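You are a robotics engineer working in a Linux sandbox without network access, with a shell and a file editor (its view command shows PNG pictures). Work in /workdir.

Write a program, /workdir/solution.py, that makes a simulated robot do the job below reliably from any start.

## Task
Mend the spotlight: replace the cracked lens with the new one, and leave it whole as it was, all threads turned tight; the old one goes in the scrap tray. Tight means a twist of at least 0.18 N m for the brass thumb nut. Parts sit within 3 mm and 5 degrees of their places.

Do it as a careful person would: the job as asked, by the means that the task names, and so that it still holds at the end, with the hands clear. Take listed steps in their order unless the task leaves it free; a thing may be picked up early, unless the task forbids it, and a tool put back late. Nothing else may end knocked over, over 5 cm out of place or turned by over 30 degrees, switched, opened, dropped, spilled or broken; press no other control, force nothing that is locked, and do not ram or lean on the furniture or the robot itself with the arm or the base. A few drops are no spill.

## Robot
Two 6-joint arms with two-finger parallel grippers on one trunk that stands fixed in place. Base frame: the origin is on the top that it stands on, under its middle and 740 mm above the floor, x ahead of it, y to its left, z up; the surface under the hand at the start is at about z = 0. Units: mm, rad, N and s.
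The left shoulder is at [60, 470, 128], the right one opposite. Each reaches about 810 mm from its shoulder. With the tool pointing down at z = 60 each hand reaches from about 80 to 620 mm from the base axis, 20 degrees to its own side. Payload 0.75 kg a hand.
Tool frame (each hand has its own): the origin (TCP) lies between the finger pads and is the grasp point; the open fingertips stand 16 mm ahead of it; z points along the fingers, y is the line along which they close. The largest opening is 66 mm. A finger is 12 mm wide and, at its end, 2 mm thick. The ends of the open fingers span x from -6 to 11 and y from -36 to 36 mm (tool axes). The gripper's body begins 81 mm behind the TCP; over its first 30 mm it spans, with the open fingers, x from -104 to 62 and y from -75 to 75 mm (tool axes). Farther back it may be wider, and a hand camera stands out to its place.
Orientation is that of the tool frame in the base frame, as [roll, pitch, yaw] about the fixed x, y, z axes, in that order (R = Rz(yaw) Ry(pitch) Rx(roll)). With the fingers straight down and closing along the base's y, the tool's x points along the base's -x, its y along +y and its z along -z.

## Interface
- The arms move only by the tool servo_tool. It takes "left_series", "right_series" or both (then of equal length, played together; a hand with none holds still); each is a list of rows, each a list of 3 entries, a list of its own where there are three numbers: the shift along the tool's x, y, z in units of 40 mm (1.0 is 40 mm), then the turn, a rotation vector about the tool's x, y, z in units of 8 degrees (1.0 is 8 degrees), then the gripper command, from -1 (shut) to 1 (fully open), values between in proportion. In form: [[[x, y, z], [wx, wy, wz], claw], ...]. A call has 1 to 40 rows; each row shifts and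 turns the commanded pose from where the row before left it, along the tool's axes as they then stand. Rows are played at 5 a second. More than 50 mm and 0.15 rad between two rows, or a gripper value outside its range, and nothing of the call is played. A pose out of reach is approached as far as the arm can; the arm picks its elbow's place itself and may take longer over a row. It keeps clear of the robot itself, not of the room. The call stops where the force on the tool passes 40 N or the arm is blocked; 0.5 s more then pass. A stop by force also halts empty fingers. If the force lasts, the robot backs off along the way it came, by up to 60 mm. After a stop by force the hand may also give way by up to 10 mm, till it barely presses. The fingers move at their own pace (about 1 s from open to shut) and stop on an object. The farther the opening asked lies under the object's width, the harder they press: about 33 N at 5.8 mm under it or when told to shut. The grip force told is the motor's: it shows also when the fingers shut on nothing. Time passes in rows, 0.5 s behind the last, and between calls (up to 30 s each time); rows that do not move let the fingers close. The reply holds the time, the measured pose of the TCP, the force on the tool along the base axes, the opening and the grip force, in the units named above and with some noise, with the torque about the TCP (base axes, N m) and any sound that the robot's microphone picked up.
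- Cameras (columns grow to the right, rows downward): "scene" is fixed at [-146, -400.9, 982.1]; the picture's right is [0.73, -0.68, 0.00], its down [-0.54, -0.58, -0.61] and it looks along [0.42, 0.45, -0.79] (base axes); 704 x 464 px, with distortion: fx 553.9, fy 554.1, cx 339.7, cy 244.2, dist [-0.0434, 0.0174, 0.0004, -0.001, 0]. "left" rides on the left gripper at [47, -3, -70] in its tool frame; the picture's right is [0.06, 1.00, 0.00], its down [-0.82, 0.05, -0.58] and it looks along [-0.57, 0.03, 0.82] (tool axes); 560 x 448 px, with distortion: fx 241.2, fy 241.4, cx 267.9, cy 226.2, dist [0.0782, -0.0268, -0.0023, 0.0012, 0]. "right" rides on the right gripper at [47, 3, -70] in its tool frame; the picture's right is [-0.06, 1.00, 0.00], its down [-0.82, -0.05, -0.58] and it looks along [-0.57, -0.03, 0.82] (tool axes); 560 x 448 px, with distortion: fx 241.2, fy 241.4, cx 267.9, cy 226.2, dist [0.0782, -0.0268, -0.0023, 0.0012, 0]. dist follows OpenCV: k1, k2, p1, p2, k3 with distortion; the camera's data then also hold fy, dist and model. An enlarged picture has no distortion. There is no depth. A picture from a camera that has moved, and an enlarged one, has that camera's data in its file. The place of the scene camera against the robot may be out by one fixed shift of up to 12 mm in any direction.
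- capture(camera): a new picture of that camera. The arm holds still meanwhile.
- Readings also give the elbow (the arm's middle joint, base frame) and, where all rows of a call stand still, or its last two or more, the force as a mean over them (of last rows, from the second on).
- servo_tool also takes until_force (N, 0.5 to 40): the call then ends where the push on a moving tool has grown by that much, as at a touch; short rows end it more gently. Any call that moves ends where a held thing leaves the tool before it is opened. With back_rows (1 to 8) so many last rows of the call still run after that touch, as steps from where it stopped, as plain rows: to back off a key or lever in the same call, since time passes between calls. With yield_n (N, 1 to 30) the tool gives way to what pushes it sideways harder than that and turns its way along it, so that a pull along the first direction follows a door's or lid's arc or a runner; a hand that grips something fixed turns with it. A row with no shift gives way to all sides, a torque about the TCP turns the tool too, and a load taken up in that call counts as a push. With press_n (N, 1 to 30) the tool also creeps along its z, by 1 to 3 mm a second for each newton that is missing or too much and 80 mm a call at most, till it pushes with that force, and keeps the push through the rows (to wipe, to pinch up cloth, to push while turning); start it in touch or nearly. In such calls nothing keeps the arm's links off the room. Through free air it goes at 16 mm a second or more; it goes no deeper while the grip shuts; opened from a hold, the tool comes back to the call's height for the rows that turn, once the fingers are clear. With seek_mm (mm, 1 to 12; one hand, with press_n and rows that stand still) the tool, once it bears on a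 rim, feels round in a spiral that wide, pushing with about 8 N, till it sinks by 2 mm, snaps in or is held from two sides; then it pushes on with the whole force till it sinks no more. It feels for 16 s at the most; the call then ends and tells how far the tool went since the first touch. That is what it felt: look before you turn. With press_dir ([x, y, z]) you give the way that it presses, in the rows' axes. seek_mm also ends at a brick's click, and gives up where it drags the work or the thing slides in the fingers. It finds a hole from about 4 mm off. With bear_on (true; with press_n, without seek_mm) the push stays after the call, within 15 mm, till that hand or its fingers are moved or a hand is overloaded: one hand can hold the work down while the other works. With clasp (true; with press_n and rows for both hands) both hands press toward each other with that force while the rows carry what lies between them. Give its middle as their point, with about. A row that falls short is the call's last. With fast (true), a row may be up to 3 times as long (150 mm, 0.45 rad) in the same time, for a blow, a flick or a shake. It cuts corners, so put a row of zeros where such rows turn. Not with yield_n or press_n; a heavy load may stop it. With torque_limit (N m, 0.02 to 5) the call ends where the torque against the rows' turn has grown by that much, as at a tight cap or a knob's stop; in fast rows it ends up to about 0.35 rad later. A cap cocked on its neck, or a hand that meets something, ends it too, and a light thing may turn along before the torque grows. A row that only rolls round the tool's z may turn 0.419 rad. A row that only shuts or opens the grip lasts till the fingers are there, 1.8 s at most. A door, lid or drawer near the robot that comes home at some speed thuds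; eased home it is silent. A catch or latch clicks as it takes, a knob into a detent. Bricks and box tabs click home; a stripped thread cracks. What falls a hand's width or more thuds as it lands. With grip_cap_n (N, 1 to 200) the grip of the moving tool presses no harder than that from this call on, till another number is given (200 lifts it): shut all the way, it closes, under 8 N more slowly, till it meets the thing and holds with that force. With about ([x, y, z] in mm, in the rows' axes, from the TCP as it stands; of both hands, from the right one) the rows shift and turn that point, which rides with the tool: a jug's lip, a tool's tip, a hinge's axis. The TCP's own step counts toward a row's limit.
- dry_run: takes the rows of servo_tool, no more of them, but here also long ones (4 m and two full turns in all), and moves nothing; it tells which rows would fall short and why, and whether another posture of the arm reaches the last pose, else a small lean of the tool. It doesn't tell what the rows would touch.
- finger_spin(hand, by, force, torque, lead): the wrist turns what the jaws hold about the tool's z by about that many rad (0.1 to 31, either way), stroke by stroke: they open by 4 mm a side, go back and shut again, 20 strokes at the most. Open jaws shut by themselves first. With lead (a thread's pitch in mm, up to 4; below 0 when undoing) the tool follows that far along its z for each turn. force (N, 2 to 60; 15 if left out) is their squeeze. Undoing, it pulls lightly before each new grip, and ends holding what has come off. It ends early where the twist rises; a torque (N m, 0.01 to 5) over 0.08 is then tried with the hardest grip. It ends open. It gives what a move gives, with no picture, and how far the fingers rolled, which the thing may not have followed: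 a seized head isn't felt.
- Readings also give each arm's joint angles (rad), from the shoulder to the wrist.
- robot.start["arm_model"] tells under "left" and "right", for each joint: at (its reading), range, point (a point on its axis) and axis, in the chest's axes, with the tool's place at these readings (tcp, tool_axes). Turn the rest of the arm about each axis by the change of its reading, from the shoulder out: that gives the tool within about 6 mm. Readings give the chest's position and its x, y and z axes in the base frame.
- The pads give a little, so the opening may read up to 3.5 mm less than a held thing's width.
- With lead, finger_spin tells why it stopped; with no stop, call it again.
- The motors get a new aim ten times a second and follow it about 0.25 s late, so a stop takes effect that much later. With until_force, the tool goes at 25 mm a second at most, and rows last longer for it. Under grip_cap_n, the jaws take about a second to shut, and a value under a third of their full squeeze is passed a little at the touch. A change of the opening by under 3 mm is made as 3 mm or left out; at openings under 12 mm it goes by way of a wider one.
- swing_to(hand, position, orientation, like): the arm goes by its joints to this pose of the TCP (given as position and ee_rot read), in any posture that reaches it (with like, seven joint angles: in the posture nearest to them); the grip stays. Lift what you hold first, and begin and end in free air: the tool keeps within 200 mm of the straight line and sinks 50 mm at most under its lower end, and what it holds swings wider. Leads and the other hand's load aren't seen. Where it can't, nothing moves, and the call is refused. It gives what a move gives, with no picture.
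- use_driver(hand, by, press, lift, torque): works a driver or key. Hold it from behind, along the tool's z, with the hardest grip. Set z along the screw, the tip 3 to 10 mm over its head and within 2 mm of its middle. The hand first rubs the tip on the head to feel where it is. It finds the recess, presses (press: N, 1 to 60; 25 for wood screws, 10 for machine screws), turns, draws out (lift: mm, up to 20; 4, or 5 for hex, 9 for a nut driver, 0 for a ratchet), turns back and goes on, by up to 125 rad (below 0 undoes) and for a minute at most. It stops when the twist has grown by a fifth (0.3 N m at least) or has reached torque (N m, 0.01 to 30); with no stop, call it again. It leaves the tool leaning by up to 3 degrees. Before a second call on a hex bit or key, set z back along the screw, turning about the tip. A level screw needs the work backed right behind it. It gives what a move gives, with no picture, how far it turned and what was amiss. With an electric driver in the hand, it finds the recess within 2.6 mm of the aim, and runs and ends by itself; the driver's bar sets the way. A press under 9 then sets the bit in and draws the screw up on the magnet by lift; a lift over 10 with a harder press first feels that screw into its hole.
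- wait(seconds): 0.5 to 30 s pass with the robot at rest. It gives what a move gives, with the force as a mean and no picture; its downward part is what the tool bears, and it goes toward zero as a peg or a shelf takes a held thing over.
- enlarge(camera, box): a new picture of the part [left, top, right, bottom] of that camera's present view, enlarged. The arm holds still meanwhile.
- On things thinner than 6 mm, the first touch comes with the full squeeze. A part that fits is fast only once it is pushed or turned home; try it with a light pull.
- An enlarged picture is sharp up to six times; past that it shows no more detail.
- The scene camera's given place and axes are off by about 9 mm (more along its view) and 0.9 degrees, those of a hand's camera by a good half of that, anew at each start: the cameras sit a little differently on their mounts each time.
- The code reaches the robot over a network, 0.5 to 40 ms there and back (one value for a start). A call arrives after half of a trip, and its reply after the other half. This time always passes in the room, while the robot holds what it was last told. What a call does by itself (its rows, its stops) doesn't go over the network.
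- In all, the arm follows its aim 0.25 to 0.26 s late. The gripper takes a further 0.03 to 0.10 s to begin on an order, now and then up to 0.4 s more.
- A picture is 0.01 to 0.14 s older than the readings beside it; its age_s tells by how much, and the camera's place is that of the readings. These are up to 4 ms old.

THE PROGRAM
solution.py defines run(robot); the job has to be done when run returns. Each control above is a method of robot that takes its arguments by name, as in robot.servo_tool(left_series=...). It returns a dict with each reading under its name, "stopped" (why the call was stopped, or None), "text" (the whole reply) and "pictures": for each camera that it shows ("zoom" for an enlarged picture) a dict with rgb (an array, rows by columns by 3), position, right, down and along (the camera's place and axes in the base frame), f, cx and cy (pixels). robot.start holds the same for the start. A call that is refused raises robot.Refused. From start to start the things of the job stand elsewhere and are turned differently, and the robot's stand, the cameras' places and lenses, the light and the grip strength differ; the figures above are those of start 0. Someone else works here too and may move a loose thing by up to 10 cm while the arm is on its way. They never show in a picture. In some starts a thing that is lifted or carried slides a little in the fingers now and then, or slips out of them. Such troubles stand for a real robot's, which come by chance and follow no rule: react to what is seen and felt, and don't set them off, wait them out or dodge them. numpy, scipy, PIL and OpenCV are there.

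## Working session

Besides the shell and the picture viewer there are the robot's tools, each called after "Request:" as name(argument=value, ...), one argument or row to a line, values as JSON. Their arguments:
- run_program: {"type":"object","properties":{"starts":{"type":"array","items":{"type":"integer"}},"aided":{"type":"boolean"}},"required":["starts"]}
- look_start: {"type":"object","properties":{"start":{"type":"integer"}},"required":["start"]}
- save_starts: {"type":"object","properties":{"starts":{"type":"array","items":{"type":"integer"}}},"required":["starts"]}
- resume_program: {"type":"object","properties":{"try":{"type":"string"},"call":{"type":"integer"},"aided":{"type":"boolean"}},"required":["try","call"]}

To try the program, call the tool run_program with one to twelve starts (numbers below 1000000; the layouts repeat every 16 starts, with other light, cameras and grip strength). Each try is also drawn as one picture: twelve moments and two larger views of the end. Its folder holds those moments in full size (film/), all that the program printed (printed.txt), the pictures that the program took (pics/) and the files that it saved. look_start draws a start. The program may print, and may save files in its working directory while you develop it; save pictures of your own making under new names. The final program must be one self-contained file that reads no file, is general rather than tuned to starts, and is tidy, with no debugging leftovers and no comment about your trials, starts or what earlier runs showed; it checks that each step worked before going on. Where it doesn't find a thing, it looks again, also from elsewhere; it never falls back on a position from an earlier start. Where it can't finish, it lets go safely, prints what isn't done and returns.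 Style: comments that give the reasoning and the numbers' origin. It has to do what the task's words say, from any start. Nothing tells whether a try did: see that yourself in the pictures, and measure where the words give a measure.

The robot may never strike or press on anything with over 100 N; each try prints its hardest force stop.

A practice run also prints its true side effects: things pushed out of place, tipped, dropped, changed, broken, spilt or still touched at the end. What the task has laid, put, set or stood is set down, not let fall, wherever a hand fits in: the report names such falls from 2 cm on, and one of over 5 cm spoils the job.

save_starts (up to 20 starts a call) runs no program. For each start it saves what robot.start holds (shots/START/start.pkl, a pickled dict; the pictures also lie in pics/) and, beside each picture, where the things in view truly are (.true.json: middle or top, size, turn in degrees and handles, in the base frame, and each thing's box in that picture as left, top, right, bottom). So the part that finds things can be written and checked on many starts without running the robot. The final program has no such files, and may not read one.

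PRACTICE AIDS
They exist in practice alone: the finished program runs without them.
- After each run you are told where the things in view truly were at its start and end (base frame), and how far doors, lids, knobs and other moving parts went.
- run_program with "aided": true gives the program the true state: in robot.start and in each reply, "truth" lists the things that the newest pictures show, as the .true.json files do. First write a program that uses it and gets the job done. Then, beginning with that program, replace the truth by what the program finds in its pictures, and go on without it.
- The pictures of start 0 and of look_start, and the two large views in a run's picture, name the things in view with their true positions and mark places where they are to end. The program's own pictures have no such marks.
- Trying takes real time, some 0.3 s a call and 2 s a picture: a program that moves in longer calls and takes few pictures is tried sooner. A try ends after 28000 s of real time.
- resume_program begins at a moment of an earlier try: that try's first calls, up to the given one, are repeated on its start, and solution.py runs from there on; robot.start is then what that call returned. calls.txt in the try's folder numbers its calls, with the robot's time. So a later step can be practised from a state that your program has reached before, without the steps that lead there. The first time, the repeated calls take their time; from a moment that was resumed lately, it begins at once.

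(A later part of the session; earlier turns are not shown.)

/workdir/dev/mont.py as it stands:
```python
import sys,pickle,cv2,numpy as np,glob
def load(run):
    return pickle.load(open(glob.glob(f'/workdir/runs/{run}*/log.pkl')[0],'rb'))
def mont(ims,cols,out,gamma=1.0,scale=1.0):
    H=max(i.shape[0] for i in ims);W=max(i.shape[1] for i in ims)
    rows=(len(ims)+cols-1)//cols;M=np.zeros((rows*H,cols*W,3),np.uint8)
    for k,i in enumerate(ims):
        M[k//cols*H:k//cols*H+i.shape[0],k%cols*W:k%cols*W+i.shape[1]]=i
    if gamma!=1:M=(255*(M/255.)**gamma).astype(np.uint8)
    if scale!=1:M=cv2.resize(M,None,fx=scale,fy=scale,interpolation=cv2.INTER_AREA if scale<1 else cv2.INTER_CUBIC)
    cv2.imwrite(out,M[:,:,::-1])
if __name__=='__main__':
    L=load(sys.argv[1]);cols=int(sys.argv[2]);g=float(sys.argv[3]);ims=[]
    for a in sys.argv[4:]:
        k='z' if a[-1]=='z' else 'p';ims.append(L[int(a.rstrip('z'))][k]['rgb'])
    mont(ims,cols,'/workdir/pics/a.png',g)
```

Request:
run_program(
  starts=[20,23,25,28,29,31,32,34,35,37,42,43],
)

```text
start 20: the program ran to its end; ended at 773 s after 503 calls; force stops 0; side effects: none; picture: runs/026_start20/film.png
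truly, at the start (base frame, mm): new lens middle [168.0, 29.0, 9.0], turned 120.0 degrees; lens retainer middle [290.0, -80.0, 137.0], turned -90.0 degrees; light shade middle [290.0, -80.0, 174.0], turned -90.0 degrees; brass thumb nut middle [290.0, -20.0, 160.0], turned -90.0 degrees; brass thumb nut middle [290.0, -140.0, 160.0], turned -90.0 degrees; cracked lens middle [290.0, -80.0, 134.0], turned -90.0 degrees; scrap tray top [386.0, -383.0, 4.0], turned -103.0 degrees; leaflet middle [497.0, 292.0, 133.0], turned -110.0 degrees; stopwatch middle [160.0, 340.0, 9.0], turned -78.0 degrees; scrap tray middle [386.0, -383.0, 15.0], turned -103.0 degrees
truly, at the end (base frame, mm): new lens middle [290.0, -81.0, 134.0], turned -165.0 degrees; lens retainer middle [290.0, -80.0, 137.0], turned -89.0 degrees; light shade middle [289.0, -80.0, 174.0], turned -90.0 degrees; brass thumb nut middle [290.0, -20.0, 161.0], turned 167.0 degrees; brass thumb nut middle [290.0, -140.0, 161.0], turned 76.0 degrees; cracked lens middle [384.0, -385.0, 13.0], turned -104.0 degrees; scrap tray top [386.0, -383.0, 4.0], turned -103.0 degrees; leaflet middle [497.0, 292.0, 133.0], turned -110.0 degrees; stopwatch middle [160.0, 340.0, 9.0], turned -78.0 degrees; scrap tray middle [386.0, -383.0, 15.0], turned -103.0 degrees
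The spotlight is mended.

start 23: the program ran to its end; ended at 830 s after 552 calls; force stops 0; side effects: none; picture: runs/026_start23/film.png
truly, at the start (base frame, mm): new lens middle [168.0, -59.0, 9.0], turned 176.0 degrees; lens retainer middle [290.0, -80.0, 137.0], turned -90.0 degrees; light shade middle [290.0, -80.0, 174.0], turned -90.0 degrees; brass thumb nut middle [290.0, -20.0, 160.0], turned -90.0 degrees; brass thumb nut middle [290.0, -140.0, 160.0], turned -90.0 degrees; cracked lens middle [290.0, -80.0, 134.0], turned -90.0 degrees; scrap tray top [303.0, -338.0, 4.0], turned -119.0 degrees; scrap tray middle [303.0, -338.0, 15.0], turned -119.0 degrees; stopwatch middle [160.0, 340.0, 9.0], turned -78.0 degrees; leaflet middle [482.0, 243.0, 133.0], turned -94.0 degrees
truly, at the end (base frame, mm): new lens middle [291.0, -80.0, 134.0], turned 11.0 degrees; lens retainer middle [289.0, -80.0, 137.0], turned -90.0 degrees; light shade middle [290.0, -79.0, 174.0], turned -90.0 degrees; brass thumb nut middle [290.0, -20.0, 161.0], turned 60.0 degrees; brass thumb nut middle [290.0, -140.0, 161.0], turned 75.0 degrees; cracked lens middle [303.0, -339.0, 13.0], turned -120.0 degrees; scrap tray top [303.0, -338.0, 4.0], turned -119.0 degrees; scrap tray middle [303.0, -338.0, 15.0], turned -119.0 degrees; stopwatch middle [160.0, 340.0, 9.0], turned -78.0 degrees; leaflet middle [482.0, 243.0, 133.0], turned -94.0 degrees
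Trying again: the right nut has slid in the fingers.
The spotlight is mended.

start 25: the program ran to its end; ended at 1121 s after 692 calls; force stops 0; side effects: none; picture: runs/026_start25/film.png
truly, at the start (base frame, mm): new lens middle [398.0, -106.0, 9.0], turned 155.0 degrees; lens retainer middle [290.0, -80.0, 137.0], turned -90.0 degrees; light shade middle [290.0, -80.0, 174.0], turned -90.0 degrees; brass thumb nut middle [290.0, -20.0, 160.0], turned -90.0 degrees; brass thumb nut middle [290.0, -140.0, 160.0], turned -90.0 degrees; cracked lens middle [290.0, -80.0, 134.0], turned -90.0 degrees; scrap tray top [489.0, -314.0, 4.0], turned -87.0 degrees; stopwatch middle [160.0, 340.0, 9.0], turned -78.0 degrees; scrap tray middle [489.0, -314.0, 15.0], turned -87.0 degrees; leaflet middle [520.0, 222.0, 133.0], turned -74.0 degrees
truly, at the end (base frame, mm): new lens middle [289.0, -80.0, 134.0], turned 140.0 degrees; lens retainer middle [289.0, -80.0, 137.0], turned -90.0 degrees; light shade middle [290.0, -79.0, 174.0], turned -90.0 degrees; brass thumb nut middle [158.0, -231.0, 9.0], turned 107.0 degrees; brass thumb nut middle [236.0, -218.0, 9.0], turned -150.0 degrees; cracked lens middle [485.0, -315.0, 13.0], turned -86.0 degrees; scrap tray top [489.0, -314.0, 4.0], turned -87.0 degrees; stopwatch middle [160.0, 340.0, 9.0], turned -78.0 degrees; scrap tray middle [489.0, -314.0, 15.0], turned -87.0 degrees; leaflet middle [520.0, 222.0, 133.0], turned -74.0 degrees
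Trying again: the right nut has left the fingers.
Trying again: the right nut is not where it was.
Trying again: the right nut is not where it was.
Trying again: the right nut is not where it was.
Trying again: the right nut is not where it was.
Trying again: the right nut doesn't get tight.
Trying again: the fingers missed the right nut.
Trying again: the fingers missed the right nut.
Trying again: the fingers missed the right nut.
Trying again: the right nut has left the fingers.
Trying again: something keeps the fingers off the right nut.
Trying again: something keeps the fingers off the right nut.
Stopped: something keeps the fingers off the right nut. Not done: put the right nut on and tighten it; put the left nut on and tighten it.

start 28: the program ran to its end; ended at 887 s after 578 calls; force stops 0; side effects: none; picture: runs/026_start28/film.png
truly, at the start (base frame, mm): new lens middle [342.0, 68.0, 9.0], turned -11.0 degrees; lens retainer middle [290.0, -80.0, 137.0], turned -90.0 degrees; light shade middle [290.0, -80.0, 174.0], turned -90.0 degrees; brass thumb nut middle [290.0, -20.0, 160.0], turned -90.0 degrees; brass thumb nut middle [290.0, -140.0, 160.0], turned -90.0 degrees; cracked lens middle [290.0, -80.0, 134.0], turned -90.0 degrees; scrap tray top [411.0, -340.0, 4.0], turned -72.0 degrees; stopwatch middle [160.0, 340.0, 9.0], turned -78.0 degrees; scrap tray middle [411.0, -340.0, 15.0], turned -72.0 degrees
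truly, at the end (base frame, mm): new lens middle [290.0, -81.0, 134.0], turned 46.0 degrees; lens retainer middle [289.0, -79.0, 137.0], turned -90.0 degrees; light shade middle [289.0, -80.0, 174.0], turned -90.0 degrees; brass thumb nut middle [290.0, -20.0, 161.0], turned 167.0 degrees; brass thumb nut middle [290.0, -140.0, 161.0], turned 77.0 degrees; cracked lens middle [411.0, -341.0, 13.0], turned -70.0 degrees; scrap tray top [411.0, -340.0, 4.0], turned -72.0 degrees; scrap tray middle [411.0, -340.0, 15.0], turned -72.0 degrees; stopwatch middle [160.0, 340.0, 9.0], turned -78.0 degrees
The spotlight is mended.

start 29: the program ran to its end; ended at 767 s after 477 calls; force stops 0; side effects: none; picture: runs/026_start29/film.png
truly, at the start (base frame, mm): new lens middle [238.0, 46.0, 9.0], turned -156.0 degrees; lens retainer middle [290.0, -80.0, 137.0], turned -90.0 degrees; light shade middle [290.0, -80.0, 174.0], turned -90.0 degrees; brass thumb nut middle [290.0, -20.0, 160.0], turned -90.0 degrees; brass thumb nut middle [290.0, -140.0, 160.0], turned -90.0 degrees; cracked lens middle [290.0, -80.0, 134.0], turned -90.0 degrees; scrap tray top [355.0, -311.0, 4.0], turned -123.0 degrees; leaflet middle [508.0, 306.0, 133.0], turned -89.0 degrees; scrap tray middle [355.0, -311.0, 15.0], turned -123.0 degrees; stopwatch middle [160.0, 340.0, 9.0], turned -78.0 degrees
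truly, at the end (base frame, mm): new lens middle [290.0, -80.0, 134.0], turned 69.0 degrees; lens retainer middle [289.0, -80.0, 137.0], turned -90.0 degrees; light shade middle [290.0, -79.0, 174.0], turned -90.0 degrees; brass thumb nut middle [290.0, -20.0, 161.0], turned 167.0 degrees; brass thumb nut middle [290.0, -140.0, 161.0], turned 59.0 degrees; cracked lens middle [357.0, -308.0, 13.0], turned -125.0 degrees; scrap tray top [355.0, -311.0, 4.0], turned -123.0 degrees; leaflet middle [508.0, 306.0, 133.0], turned -89.0 degrees; scrap tray middle [355.0, -311.0, 15.0], turned -123.0 degrees; stopwatch middle [160.0, 340.0, 9.0], turned -78.0 degrees
The spotlight is mended.

start 31: the program ran to its end; ended at 889 s after 577 calls; force stops 0; side effects: none; picture: runs/026_start31/film.png
truly, at the start (base frame, mm): new lens middle [374.0, 43.0, 9.0], turned -86.0 degrees; lens retainer middle [290.0, -80.0, 137.0], turned -90.0 degrees; light shade middle [290.0, -80.0, 174.0], turned -90.0 degrees; brass thumb nut middle [290.0, -20.0, 160.0], turned -90.0 degrees; brass thumb nut middle [290.0, -140.0, 160.0], turned -90.0 degrees; cracked lens middle [290.0, -80.0, 134.0], turned -90.0 degrees; scrap tray top [250.0, -302.0, 4.0], turned -123.0 degrees; scrap tray middle [250.0, -302.0, 15.0], turned -123.0 degrees; stopwatch middle [160.0, 340.0, 9.0], turned -78.0 degrees; leaflet middle [547.0, 313.0, 133.0], turned -91.0 degrees
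truly, at the end (base frame, mm): new lens middle [291.0, -80.0, 134.0], turned 46.0 degrees; lens retainer middle [291.0, -80.0, 137.0], turned -90.0 degrees; light shade middle [290.0, -79.0, 174.0], turned -90.0 degrees; brass thumb nut middle [290.0, -20.0, 161.0], turned 56.0 degrees; brass thumb nut middle [290.0, -140.0, 161.0], turned -3.0 degrees; cracked lens middle [251.0, -304.0, 13.0], turned -124.0 degrees; scrap tray top [250.0, -302.0, 4.0], turned -123.0 degrees; scrap tray middle [250.0, -302.0, 15.0], turned -123.0 degrees; stopwatch middle [160.0, 340.0, 9.0], turned -78.0 degrees; leaflet middle [547.0, 313.0, 133.0], turned -91.0 degrees
The spotlight is mended.

start 32: the program ran to its end; ended at 973 s after 701 calls; force stops 0; side effects: none; picture: runs/026_start32/film.png
truly, at the start (base frame, mm): new lens middle [325.0, 163.0, 9.0], turned 29.0 degrees; lens retainer middle [240.0, -80.0, 137.0], turned -90.0 degrees; light shade middle [240.0, -80.0, 174.0], turned -90.0 degrees; brass thumb nut middle [240.0, -20.0, 160.0], turned -90.0 degrees; brass thumb nut middle [240.0, -140.0, 160.0], turned -90.0 degrees; cracked lens middle [240.0, -80.0, 134.0], turned -90.0 degrees; scrap tray top [318.0, -257.0, 4.0], turned -119.0 degrees; scrap tray middle [318.0, -257.0, 15.0], turned -119.0 degrees; stopwatch middle [110.0, 340.0, 9.0], turned -78.0 degrees; leaflet middle [523.0, 193.0, 133.0], turned -87.0 degrees
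truly, at the end (base frame, mm): new lens middle [240.0, -81.0, 134.0], turned -37.0 degrees; lens retainer middle [239.0, -81.0, 137.0], turned -90.0 degrees; light shade middle [240.0, -80.0, 174.0], turned -90.0 degrees; brass thumb nut middle [109.0, -231.0, 12.0], turned 34.0 degrees; brass thumb nut middle [240.0, -140.0, 161.0], turned 124.0 degrees; cracked lens middle [317.0, -260.0, 13.0], turned -120.0 degrees; scrap tray top [318.0, -257.0, 4.0], turned -119.0 degrees; scrap tray middle [318.0, -257.0, 15.0], turned -119.0 degrees; stopwatch middle [110.0, 340.0, 9.0], turned -78.0 degrees; leaflet middle [523.0, 193.0, 133.0], turned -87.0 degrees
Trying again: the new lens is not where it was.
Trying again: the new lens is not where it was.
Trying again: the new lens has left the fingers.
Trying again: the new lens has left the fingers.
Trying again: the right nut is not where it was.
Trying again: the right nut is not where it was.
Trying again: the left nut has left the fingers.
Trying again: the left nut is not where it was.
Trying again: the left nut is not where it was.
Trying again: the left nut is not where it was.
Trying again: the left nut is not where it was.
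Trying again: the left nut is not where it was.
Trying again: the left nut is not where it was.
Stopped: the left nut is not where it was. Not done: put the left nut on and tighten it.

start 34: the program ran to its end; ended at 790 s after 510 calls; force stops 0; side effects: none; picture: runs/026_start34/film.png
truly, at the start (base frame, mm): new lens middle [154.0, -2.0, 9.0], turned 41.0 degrees; lens retainer middle [290.0, -80.0, 137.0], turned -90.0 degrees; light shade middle [290.0, -80.0, 174.0], turned -90.0 degrees; brass thumb nut middle [290.0, -20.0, 160.0], turned -90.0 degrees; brass thumb nut middle [290.0, -140.0, 160.0], turned -90.0 degrees; cracked lens middle [290.0, -80.0, 134.0], turned -90.0 degrees; scrap tray top [449.0, -336.0, 4.0], turned -99.0 degrees; scrap tray middle [449.0, -336.0, 15.0], turned -99.0 degrees; leaflet middle [555.0, 238.0, 133.0], turned -110.0 degrees
truly, at the end (base frame, mm): new lens middle [290.0, -80.0, 134.0], turned -33.0 degrees; lens retainer middle [290.0, -81.0, 137.0], turned -90.0 degrees; light shade middle [289.0, -79.0, 174.0], turned -90.0 degrees; brass thumb nut middle [290.0, -20.0, 161.0], turned 73.0 degrees; brass thumb nut middle [290.0, -140.0, 161.0], turned 121.0 degrees; cracked lens middle [450.0, -338.0, 13.0], turned -101.0 degrees; scrap tray top [449.0, -336.0, 4.0], turned -99.0 degrees; scrap tray middle [449.0, -336.0, 15.0], turned -99.0 degrees; leaflet middle [555.0, 238.0, 133.0], turned -110.0 degrees
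Trying again: the new lens is not where it was.
Trying again: the new lens is not where it was.
The spotlight is mended.

start 35: the program ran to its end; ended at 786 s after 490 calls; force stops 0; side effects: none; picture: runs/026_start35/film.png
truly, at the start (base frame, mm): new lens middle [144.0, -21.0, 9.0], turned -130.0 degrees; lens retainer middle [290.0, -80.0, 137.0], turned -90.0 degrees; light shade middle [290.0, -80.0, 174.0], turned -90.0 degrees; brass thumb nut middle [290.0, -20.0, 160.0], turned -90.0 degrees; brass thumb nut middle [290.0, -140.0, 160.0], turned -90.0 degrees; cracked lens middle [290.0, -80.0, 134.0], turned -90.0 degrees; scrap tray top [247.0, -292.0, 4.0], turned -96.0 degrees; scrap tray middle [247.0, -292.0, 15.0], turned -96.0 degrees; leaflet middle [461.0, 282.0, 133.0], turned -94.0 degrees; stopwatch middle [160.0, 340.0, 9.0], turned -78.0 degrees
truly, at the end (base frame, mm): new lens middle [290.0, -81.0, 134.0], turned 79.0 degrees; lens retainer middle [289.0, -80.0, 137.0], turned -90.0 degrees; light shade middle [290.0, -79.0, 174.0], turned -91.0 degrees; brass thumb nut middle [290.0, -20.0, 161.0], turned 100.0 degrees; brass thumb nut middle [290.0, -140.0, 161.0], turned 61.0 degrees; cracked lens middle [247.0, -292.0, 13.0], turned -95.0 degrees; scrap tray top [247.0, -292.0, 4.0], turned -96.0 degrees; scrap tray middle [247.0, -292.0, 15.0], turned -96.0 degrees; leaflet middle [461.0, 282.0, 133.0], turned -94.0 degrees; stopwatch middle [160.0, 340.0, 9.0], turned -78.0 degrees
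The spotlight is mended.

start 37: the program ran to its end; ended at 749 s after 475 calls; force stops 0; side effects: none; picture: runs/026_start37/film.png
truly, at the start (base frame, mm): new lens middle [246.0, -220.0, 9.0], turned -28.0 degrees; lens retainer middle [290.0, -80.0, 137.0], turned -90.0 degrees; light shade middle [290.0, -80.0, 174.0], turned -90.0 degrees; brass thumb nut middle [290.0, -20.0, 160.0], turned -90.0 degrees; brass thumb nut middle [290.0, -140.0, 160.0], turned -90.0 degrees; cracked lens middle [290.0, -80.0, 134.0], turned -90.0 degrees; scrap tray top [490.0, -336.0, 4.0], turned -87.0 degrees; leaflet middle [449.0, 315.0, 133.0], turned -89.0 degrees; stopwatch middle [160.0, 340.0, 9.0], turned -78.0 degrees; scrap tray middle [490.0, -336.0, 15.0], turned -87.0 degrees
truly, at the end (base frame, mm): new lens middle [290.0, -79.0, 134.0], turned -148.0 degrees; lens retainer middle [289.0, -80.0, 137.0], turned -90.0 degrees; light shade middle [290.0, -80.0, 174.0], turned -90.0 degrees; brass thumb nut middle [290.0, -20.0, 161.0], turned 123.0 degrees; brass thumb nut middle [290.0, -140.0, 161.0], turned 86.0 degrees; cracked lens middle [486.0, -338.0, 13.0], turned -90.0 degrees; scrap tray top [490.0, -336.0, 4.0], turned -87.0 degrees; leaflet middle [449.0, 315.0, 133.0], turned -89.0 degrees; stopwatch middle [160.0, 340.0, 9.0], turned -78.0 degrees; scrap tray middle [490.0, -336.0, 15.0], turned -87.0 degrees
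The spotlight is mended.

start 42: the program ran to its end; ended at 883 s after 583 calls; force stops 0; side effects: none; picture: runs/026_start42/film.png
truly, at the start (base frame, mm): new lens middle [432.0, 71.0, 9.0], turned -49.0 degrees; lens retainer middle [290.0, -80.0, 137.0], turned -90.0 degrees; light shade middle [290.0, -80.0, 174.0], turned -90.0 degrees; brass thumb nut middle [290.0, -20.0, 160.0], turned -90.0 degrees; brass thumb nut middle [290.0, -140.0, 160.0], turned -90.0 degrees; cracked lens middle [290.0, -80.0, 134.0], turned -90.0 degrees; scrap tray top [461.0, -278.0, 4.0], turned -67.0 degrees; stopwatch middle [160.0, 340.0, 9.0], turned -78.0 degrees; scrap tray middle [461.0, -278.0, 15.0], turned -67.0 degrees
truly, at the end (base frame, mm): new lens middle [290.0, -80.0, 134.0], turned -52.0 degrees; lens retainer middle [290.0, -79.0, 137.0], turned -90.0 degrees; light shade middle [290.0, -80.0, 174.0], turned -90.0 degrees; brass thumb nut middle [290.0, -20.0, 161.0], turned 77.0 degrees; brass thumb nut middle [290.0, -140.0, 161.0], turned 105.0 degrees; cracked lens middle [459.0, -281.0, 13.0], turned -65.0 degrees; scrap tray top [461.0, -278.0, 4.0], turned -67.0 degrees; stopwatch middle [160.0, 340.0, 9.0], turned -78.0 degrees; scrap tray middle [461.0, -278.0, 15.0], turned -67.0 degrees
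The spotlight is mended.

start 43: the program ran to its end; ended at 862 s after 547 calls; force stops 0; side effects: none; picture: runs/026_start43/film.png
truly, at the start (base frame, mm): new lens middle [288.0, 76.0, 9.0], turned 167.0 degrees; lens retainer middle [290.0, -80.0, 137.0], turned -90.0 degrees; light shade middle [290.0, -80.0, 174.0], turned -90.0 degrees; brass thumb nut middle [290.0, -20.0, 160.0], turned -90.0 degrees; brass thumb nut middle [290.0, -140.0, 160.0], turned -90.0 degrees; cracked lens middle [290.0, -80.0, 134.0], turned -90.0 degrees; scrap tray top [320.0, -293.0, 4.0], turned -98.0 degrees; scrap tray middle [320.0, -293.0, 15.0], turned -98.0 degrees; stopwatch middle [160.0, 340.0, 9.0], turned -78.0 degrees; leaflet middle [542.0, 238.0, 133.0], turned -85.0 degrees
truly, at the end (base frame, mm): new lens middle [290.0, -80.0, 134.0], turned -76.0 degrees; lens retainer middle [291.0, -80.0, 137.0], turned -90.0 degrees; light shade middle [289.0, -79.0, 174.0], turned -90.0 degrees; brass thumb nut middle [290.0, -20.0, 161.0], turned 121.0 degrees; brass thumb nut middle [290.0, -140.0, 161.0], turned 104.0 degrees; cracked lens middle [322.0, -293.0, 13.0], turned -101.0 degrees; scrap tray top [320.0, -293.0, 4.0], turned -98.0 degrees; scrap tray middle [320.0, -293.0, 15.0], turned -98.0 degrees; stopwatch middle [160.0, 340.0, 9.0], turned -78.0 degrees; leaflet middle [542.0, 238.0, 133.0], turned -85.0 degrees
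The spotlight is mended.
```

```bash
cd /workdir/runs; for r in 026_start25 026_start32; do echo == $r; grep -B3 -A1 "#.*held thing left" $r/log.txt | grep -v " pic \|MISHAP" | cut -c1-150; done; grep -e "measure right nut" -e "recognise right" -e MISHAP -e STEP 026_start25/log.txt | grep -v " pic "| cut -c1-120 | sed -n 4,45p
```

```text
== 026_start25
[  82  145.9]   pulled tool [ 291.81 -138.7   187.14] lean [-0.51  0.45] aim-read [-1.04  3.42  0.53  0.03] F [-3.9 -2.9 -4.2] M [ 0.04 -0.12 -0.08] w
[  83  147.7]   place for right nut [ 205. -275.    0.] 0.69 clear 32
[  83  147.7]   travel right [ 291.79 -138.94  214.64] -> [ 204.86 -275.91   62.6 ] roll 0.24 n 43 top 215 min 24 [25, 25, 24, 32, 32, 32, 32, 32, 32,
[  84  151.7]   # servo_tool {} time: 151.7 | heard: thud | stopped in row 13 (right hand): the held thing left the tool; the commanded pose is now th
== 026_start32
[ 125  164.3]   shut new lens 50.2 [359.81 210.6   26.  ]
[ 126  165.9]   place for new lens [100.  40.   0.] 0.13 clear 28
[ 126  165.9]   travel left [354.34 216.65  46.79] -> [102.31  40.21  66.87] roll -1.57 n 53 top 103 min 23 [23, 23, 23, 28, 32, 32, 32, 32, 32, 32, 3
[ 127  168.2]   # servo_tool {} time: 168.2 | left joints allow a turn about the tool's z of: [1.222, -4.712] | stopped in row 5 (left hand): the held
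--
[ 354  539.5]   at grip [ 0.24 -0.07 -0.54 -0.1  -0.09 -0.17]
[ 355  541.0]   shut new lens 50.5 [132.24  52.99  26.49]
[ 356  542.5]   travel right [131.25  45.51  41.49] -> [235.8  -78.69 181.14] roll 1.15 n 34 top 211 min 23 [30, 32, 32, 32, 32, 32, 32, 32, 32, 32, 3
[ 357  546.0]   # servo_tool {} time: 546.0 | heard: thud | stopped in row 9 (right hand): the held thing left the tool; the commanded pose is now the
--
[ 595  869.2]   at grip [ 0.51 -0.96  0.27 -0.    0.11  0.18]
[ 596  870.3]   shut left nut 22.8 [  97.23 -197.97   21.4 ]
[ 597  871.9]   travel right [  95.6  -206.32   47.55] -> [236.91 -18.69 210.11] roll 1.2 n 46 top 258 min 25 [32, 32, 32, 32, 32, 32, 32, 32, 32, 32,
[ 598  874.4]   # servo_tool {} time: 874.4 | stopped in row 7 (right hand): the held thing left the tool; the commanded pose is now the measured one
[  93  162.3]   recognise right nut 0.98 fit(0.92 n90) [ 246.86 -216.22   -3.22]
[  97  170.6]   recognise right nut 1.0 fit(0.77 n92) [ 247.04 -214.7    -4.31]
[ 101  175.5]   measure right nut 0.45 7 [ 0.29  1.34 -3.03  1.1  -0.49  0.02]
[ 101  175.5] MISHAP the right nut is not where it was
[ 110  183.8]   recognise right nut 0.99 fit(0.74 n92) [ 247.3  -214.96   -4.58]
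[ 114  188.7]   measure right nut 0.46 7 [ 0.03  1.59 -3.41  0.29 -0.28 -0.02]
[ 114  188.7] MISHAP the right nut is not where it was
[ 123  197.0]   recognise right nut 0.99 fit(0.74 n92) [ 247.04 -214.99   -4.68]
[ 127  202.1]   measure right nut 0.46 7 [ 0.19  1.66 -3.33  0.47 -0.26 -0.01]
[ 127  202.1] MISHAP the right nut is not where it was
[ 136  210.6]   recognise right nut 0.99 fit(0.77 n92) [ 247.15 -214.75   -4.32]
[ 140  215.6]   measure right nut 0.45 7 [ 0.14  1.4  -3.12  0.64  0.43  0.11]
[ 140  215.6] MISHAP the right nut is not where it was
[ 149  224.4]   recognise right nut 0.99 fit(0.76 n92) [ 246.79 -214.93   -4.13]
[ 153  229.4]   measure right nut 0.58 7 [ 0.72  0.13 -5.62  0.98 -0.58  0.29]
[ 161  241.9]   measure right nut 0.48 40 [ 0.28  0.58 -3.24 -1.18  1.05 -0.  ]
[ 171  256.9] STEP take the left nut off
[ 219  355.1] STEP take the shade off
[ 244  389.9] STEP take the retainer off
[ 268  423.1] STEP put the cracked lens in the scrap tray
[ 301  463.1] STEP put the new lens in its place
[ 335  498.1] STEP put the retainer in its place
[ 394  552.9] STEP put the shade in its place
[ 430  592.1] STEP put the right nut on and tighten it
[ 434  599.6]   recognise right nut 0.99 fit(0.76 n90) [ 203.4  -276.03   -4.74]
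[ 438  604.4]   measure right nut 0.57 7 [ 0.6   0.89 -5.95 -0.37  0.8  -0.03]
[ 446  615.8]   measure right nut 0.6 40 [ 1.09  0.43 -0.19  0.31  0.    0.18]
[ 507  818.9] MISHAP the right nut doesn't get tight
[ 537  869.9] MISHAP the fingers missed the right nut
[ 577  940.7] MISHAP the fingers missed the right nut
[ 603  981.5] MISHAP the fingers missed the right nut
[ 644 1055.7] MISHAP the right nut has left the fingers
[ 656 1072.5]   recognise right nut 0.96 fit(0.78 n92) [ 234.62 -216.07   -2.63]
[ 660 1081.5]   recognise right nut 1.0 fit(0.76 n90) [ 234.74 -217.02   -3.96]
[ 664 1086.9]   measure right nut 0.61 7 [ 0.27  2.04 -6.56  0.63  0.6   0.05]
[ 668 1090.9] MISHAP something keeps the fingers off the right nut
[ 677 1099.9]   recognise right nut 1.0 fit(0.75 n90) [ 234.96 -216.92   -3.68]
[ 681 1104.9]   measure right nut 0.64 7 [-0.02  1.8  -6.71  0.4   0.73 -0.14]
[ 685 1109.3] MISHAP something keeps the fingers off the right nut
```

```bash
cd /workdir/dev; grep "pic .*measure right nut" ../runs/026_start25/log.txt | head -2;  grep "pic .*measure left nut" ../runs/026_start32/log.txt | tail -8 | head -3; grep "pic .*measure \(new\|cracked\) lens" ../runs/026_start32/log.txt | tail -6; grep -A2 "MISHAP.*left the fingers" ../runs/026_start{25,32}/log.txt -h | grep -c . ; grep -A6 "MISHAP.*left the fingers" ../runs/026_start{25,32}/log.txt -h | grep travel | cut -c1-70
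```

```text
[ 101  175.5]       pic 13 measure right nut
[ 114  188.7]       pic 15 measure right nut
[ 253  401.4]       pic 29 measure left nut
[ 592  866.1]       pic 69 measure left nut
[ 632  906.9]       pic 76 measure left nut
[ 318  490.8]       pic 37 measure cracked lens
[ 330  509.0]       pic 38 measure cracked lens
[ 351  536.6]       pic 41 measure new lens
[ 376  567.1]       pic 45 measure new lens
[ 384  581.2]       pic 46 measure new lens
[ 402  595.6]       pic 48 measure new lens
19
[  90  156.6]   travel right [ 258.26 -195.49  243.4 ] -> [ 258.39 -19
[ 650 1060.6]   travel right [ 288.69 -140.76  265.82] -> [ 288.5  -14
[ 653 1067.8]   travel right [ 288.74 -136.15  240.14] -> [ 288.5  -14
[ 135  174.2]   travel right [ 267.57 -231.89  349.93] -> [248.13 -12.
[ 365  552.1]   travel right [120.03  -2.47 203.52] -> [121.16  -0.29 
[ 606  880.4]   travel right [  95.63 -211.03  212.46] -> [  96.37 -20
```

```bash
cd /workdir/dev; python3 kview.py 026_start32 3 026_start25:13n 69n 76n 37n 41n 45n
```

```text
(no output)
```

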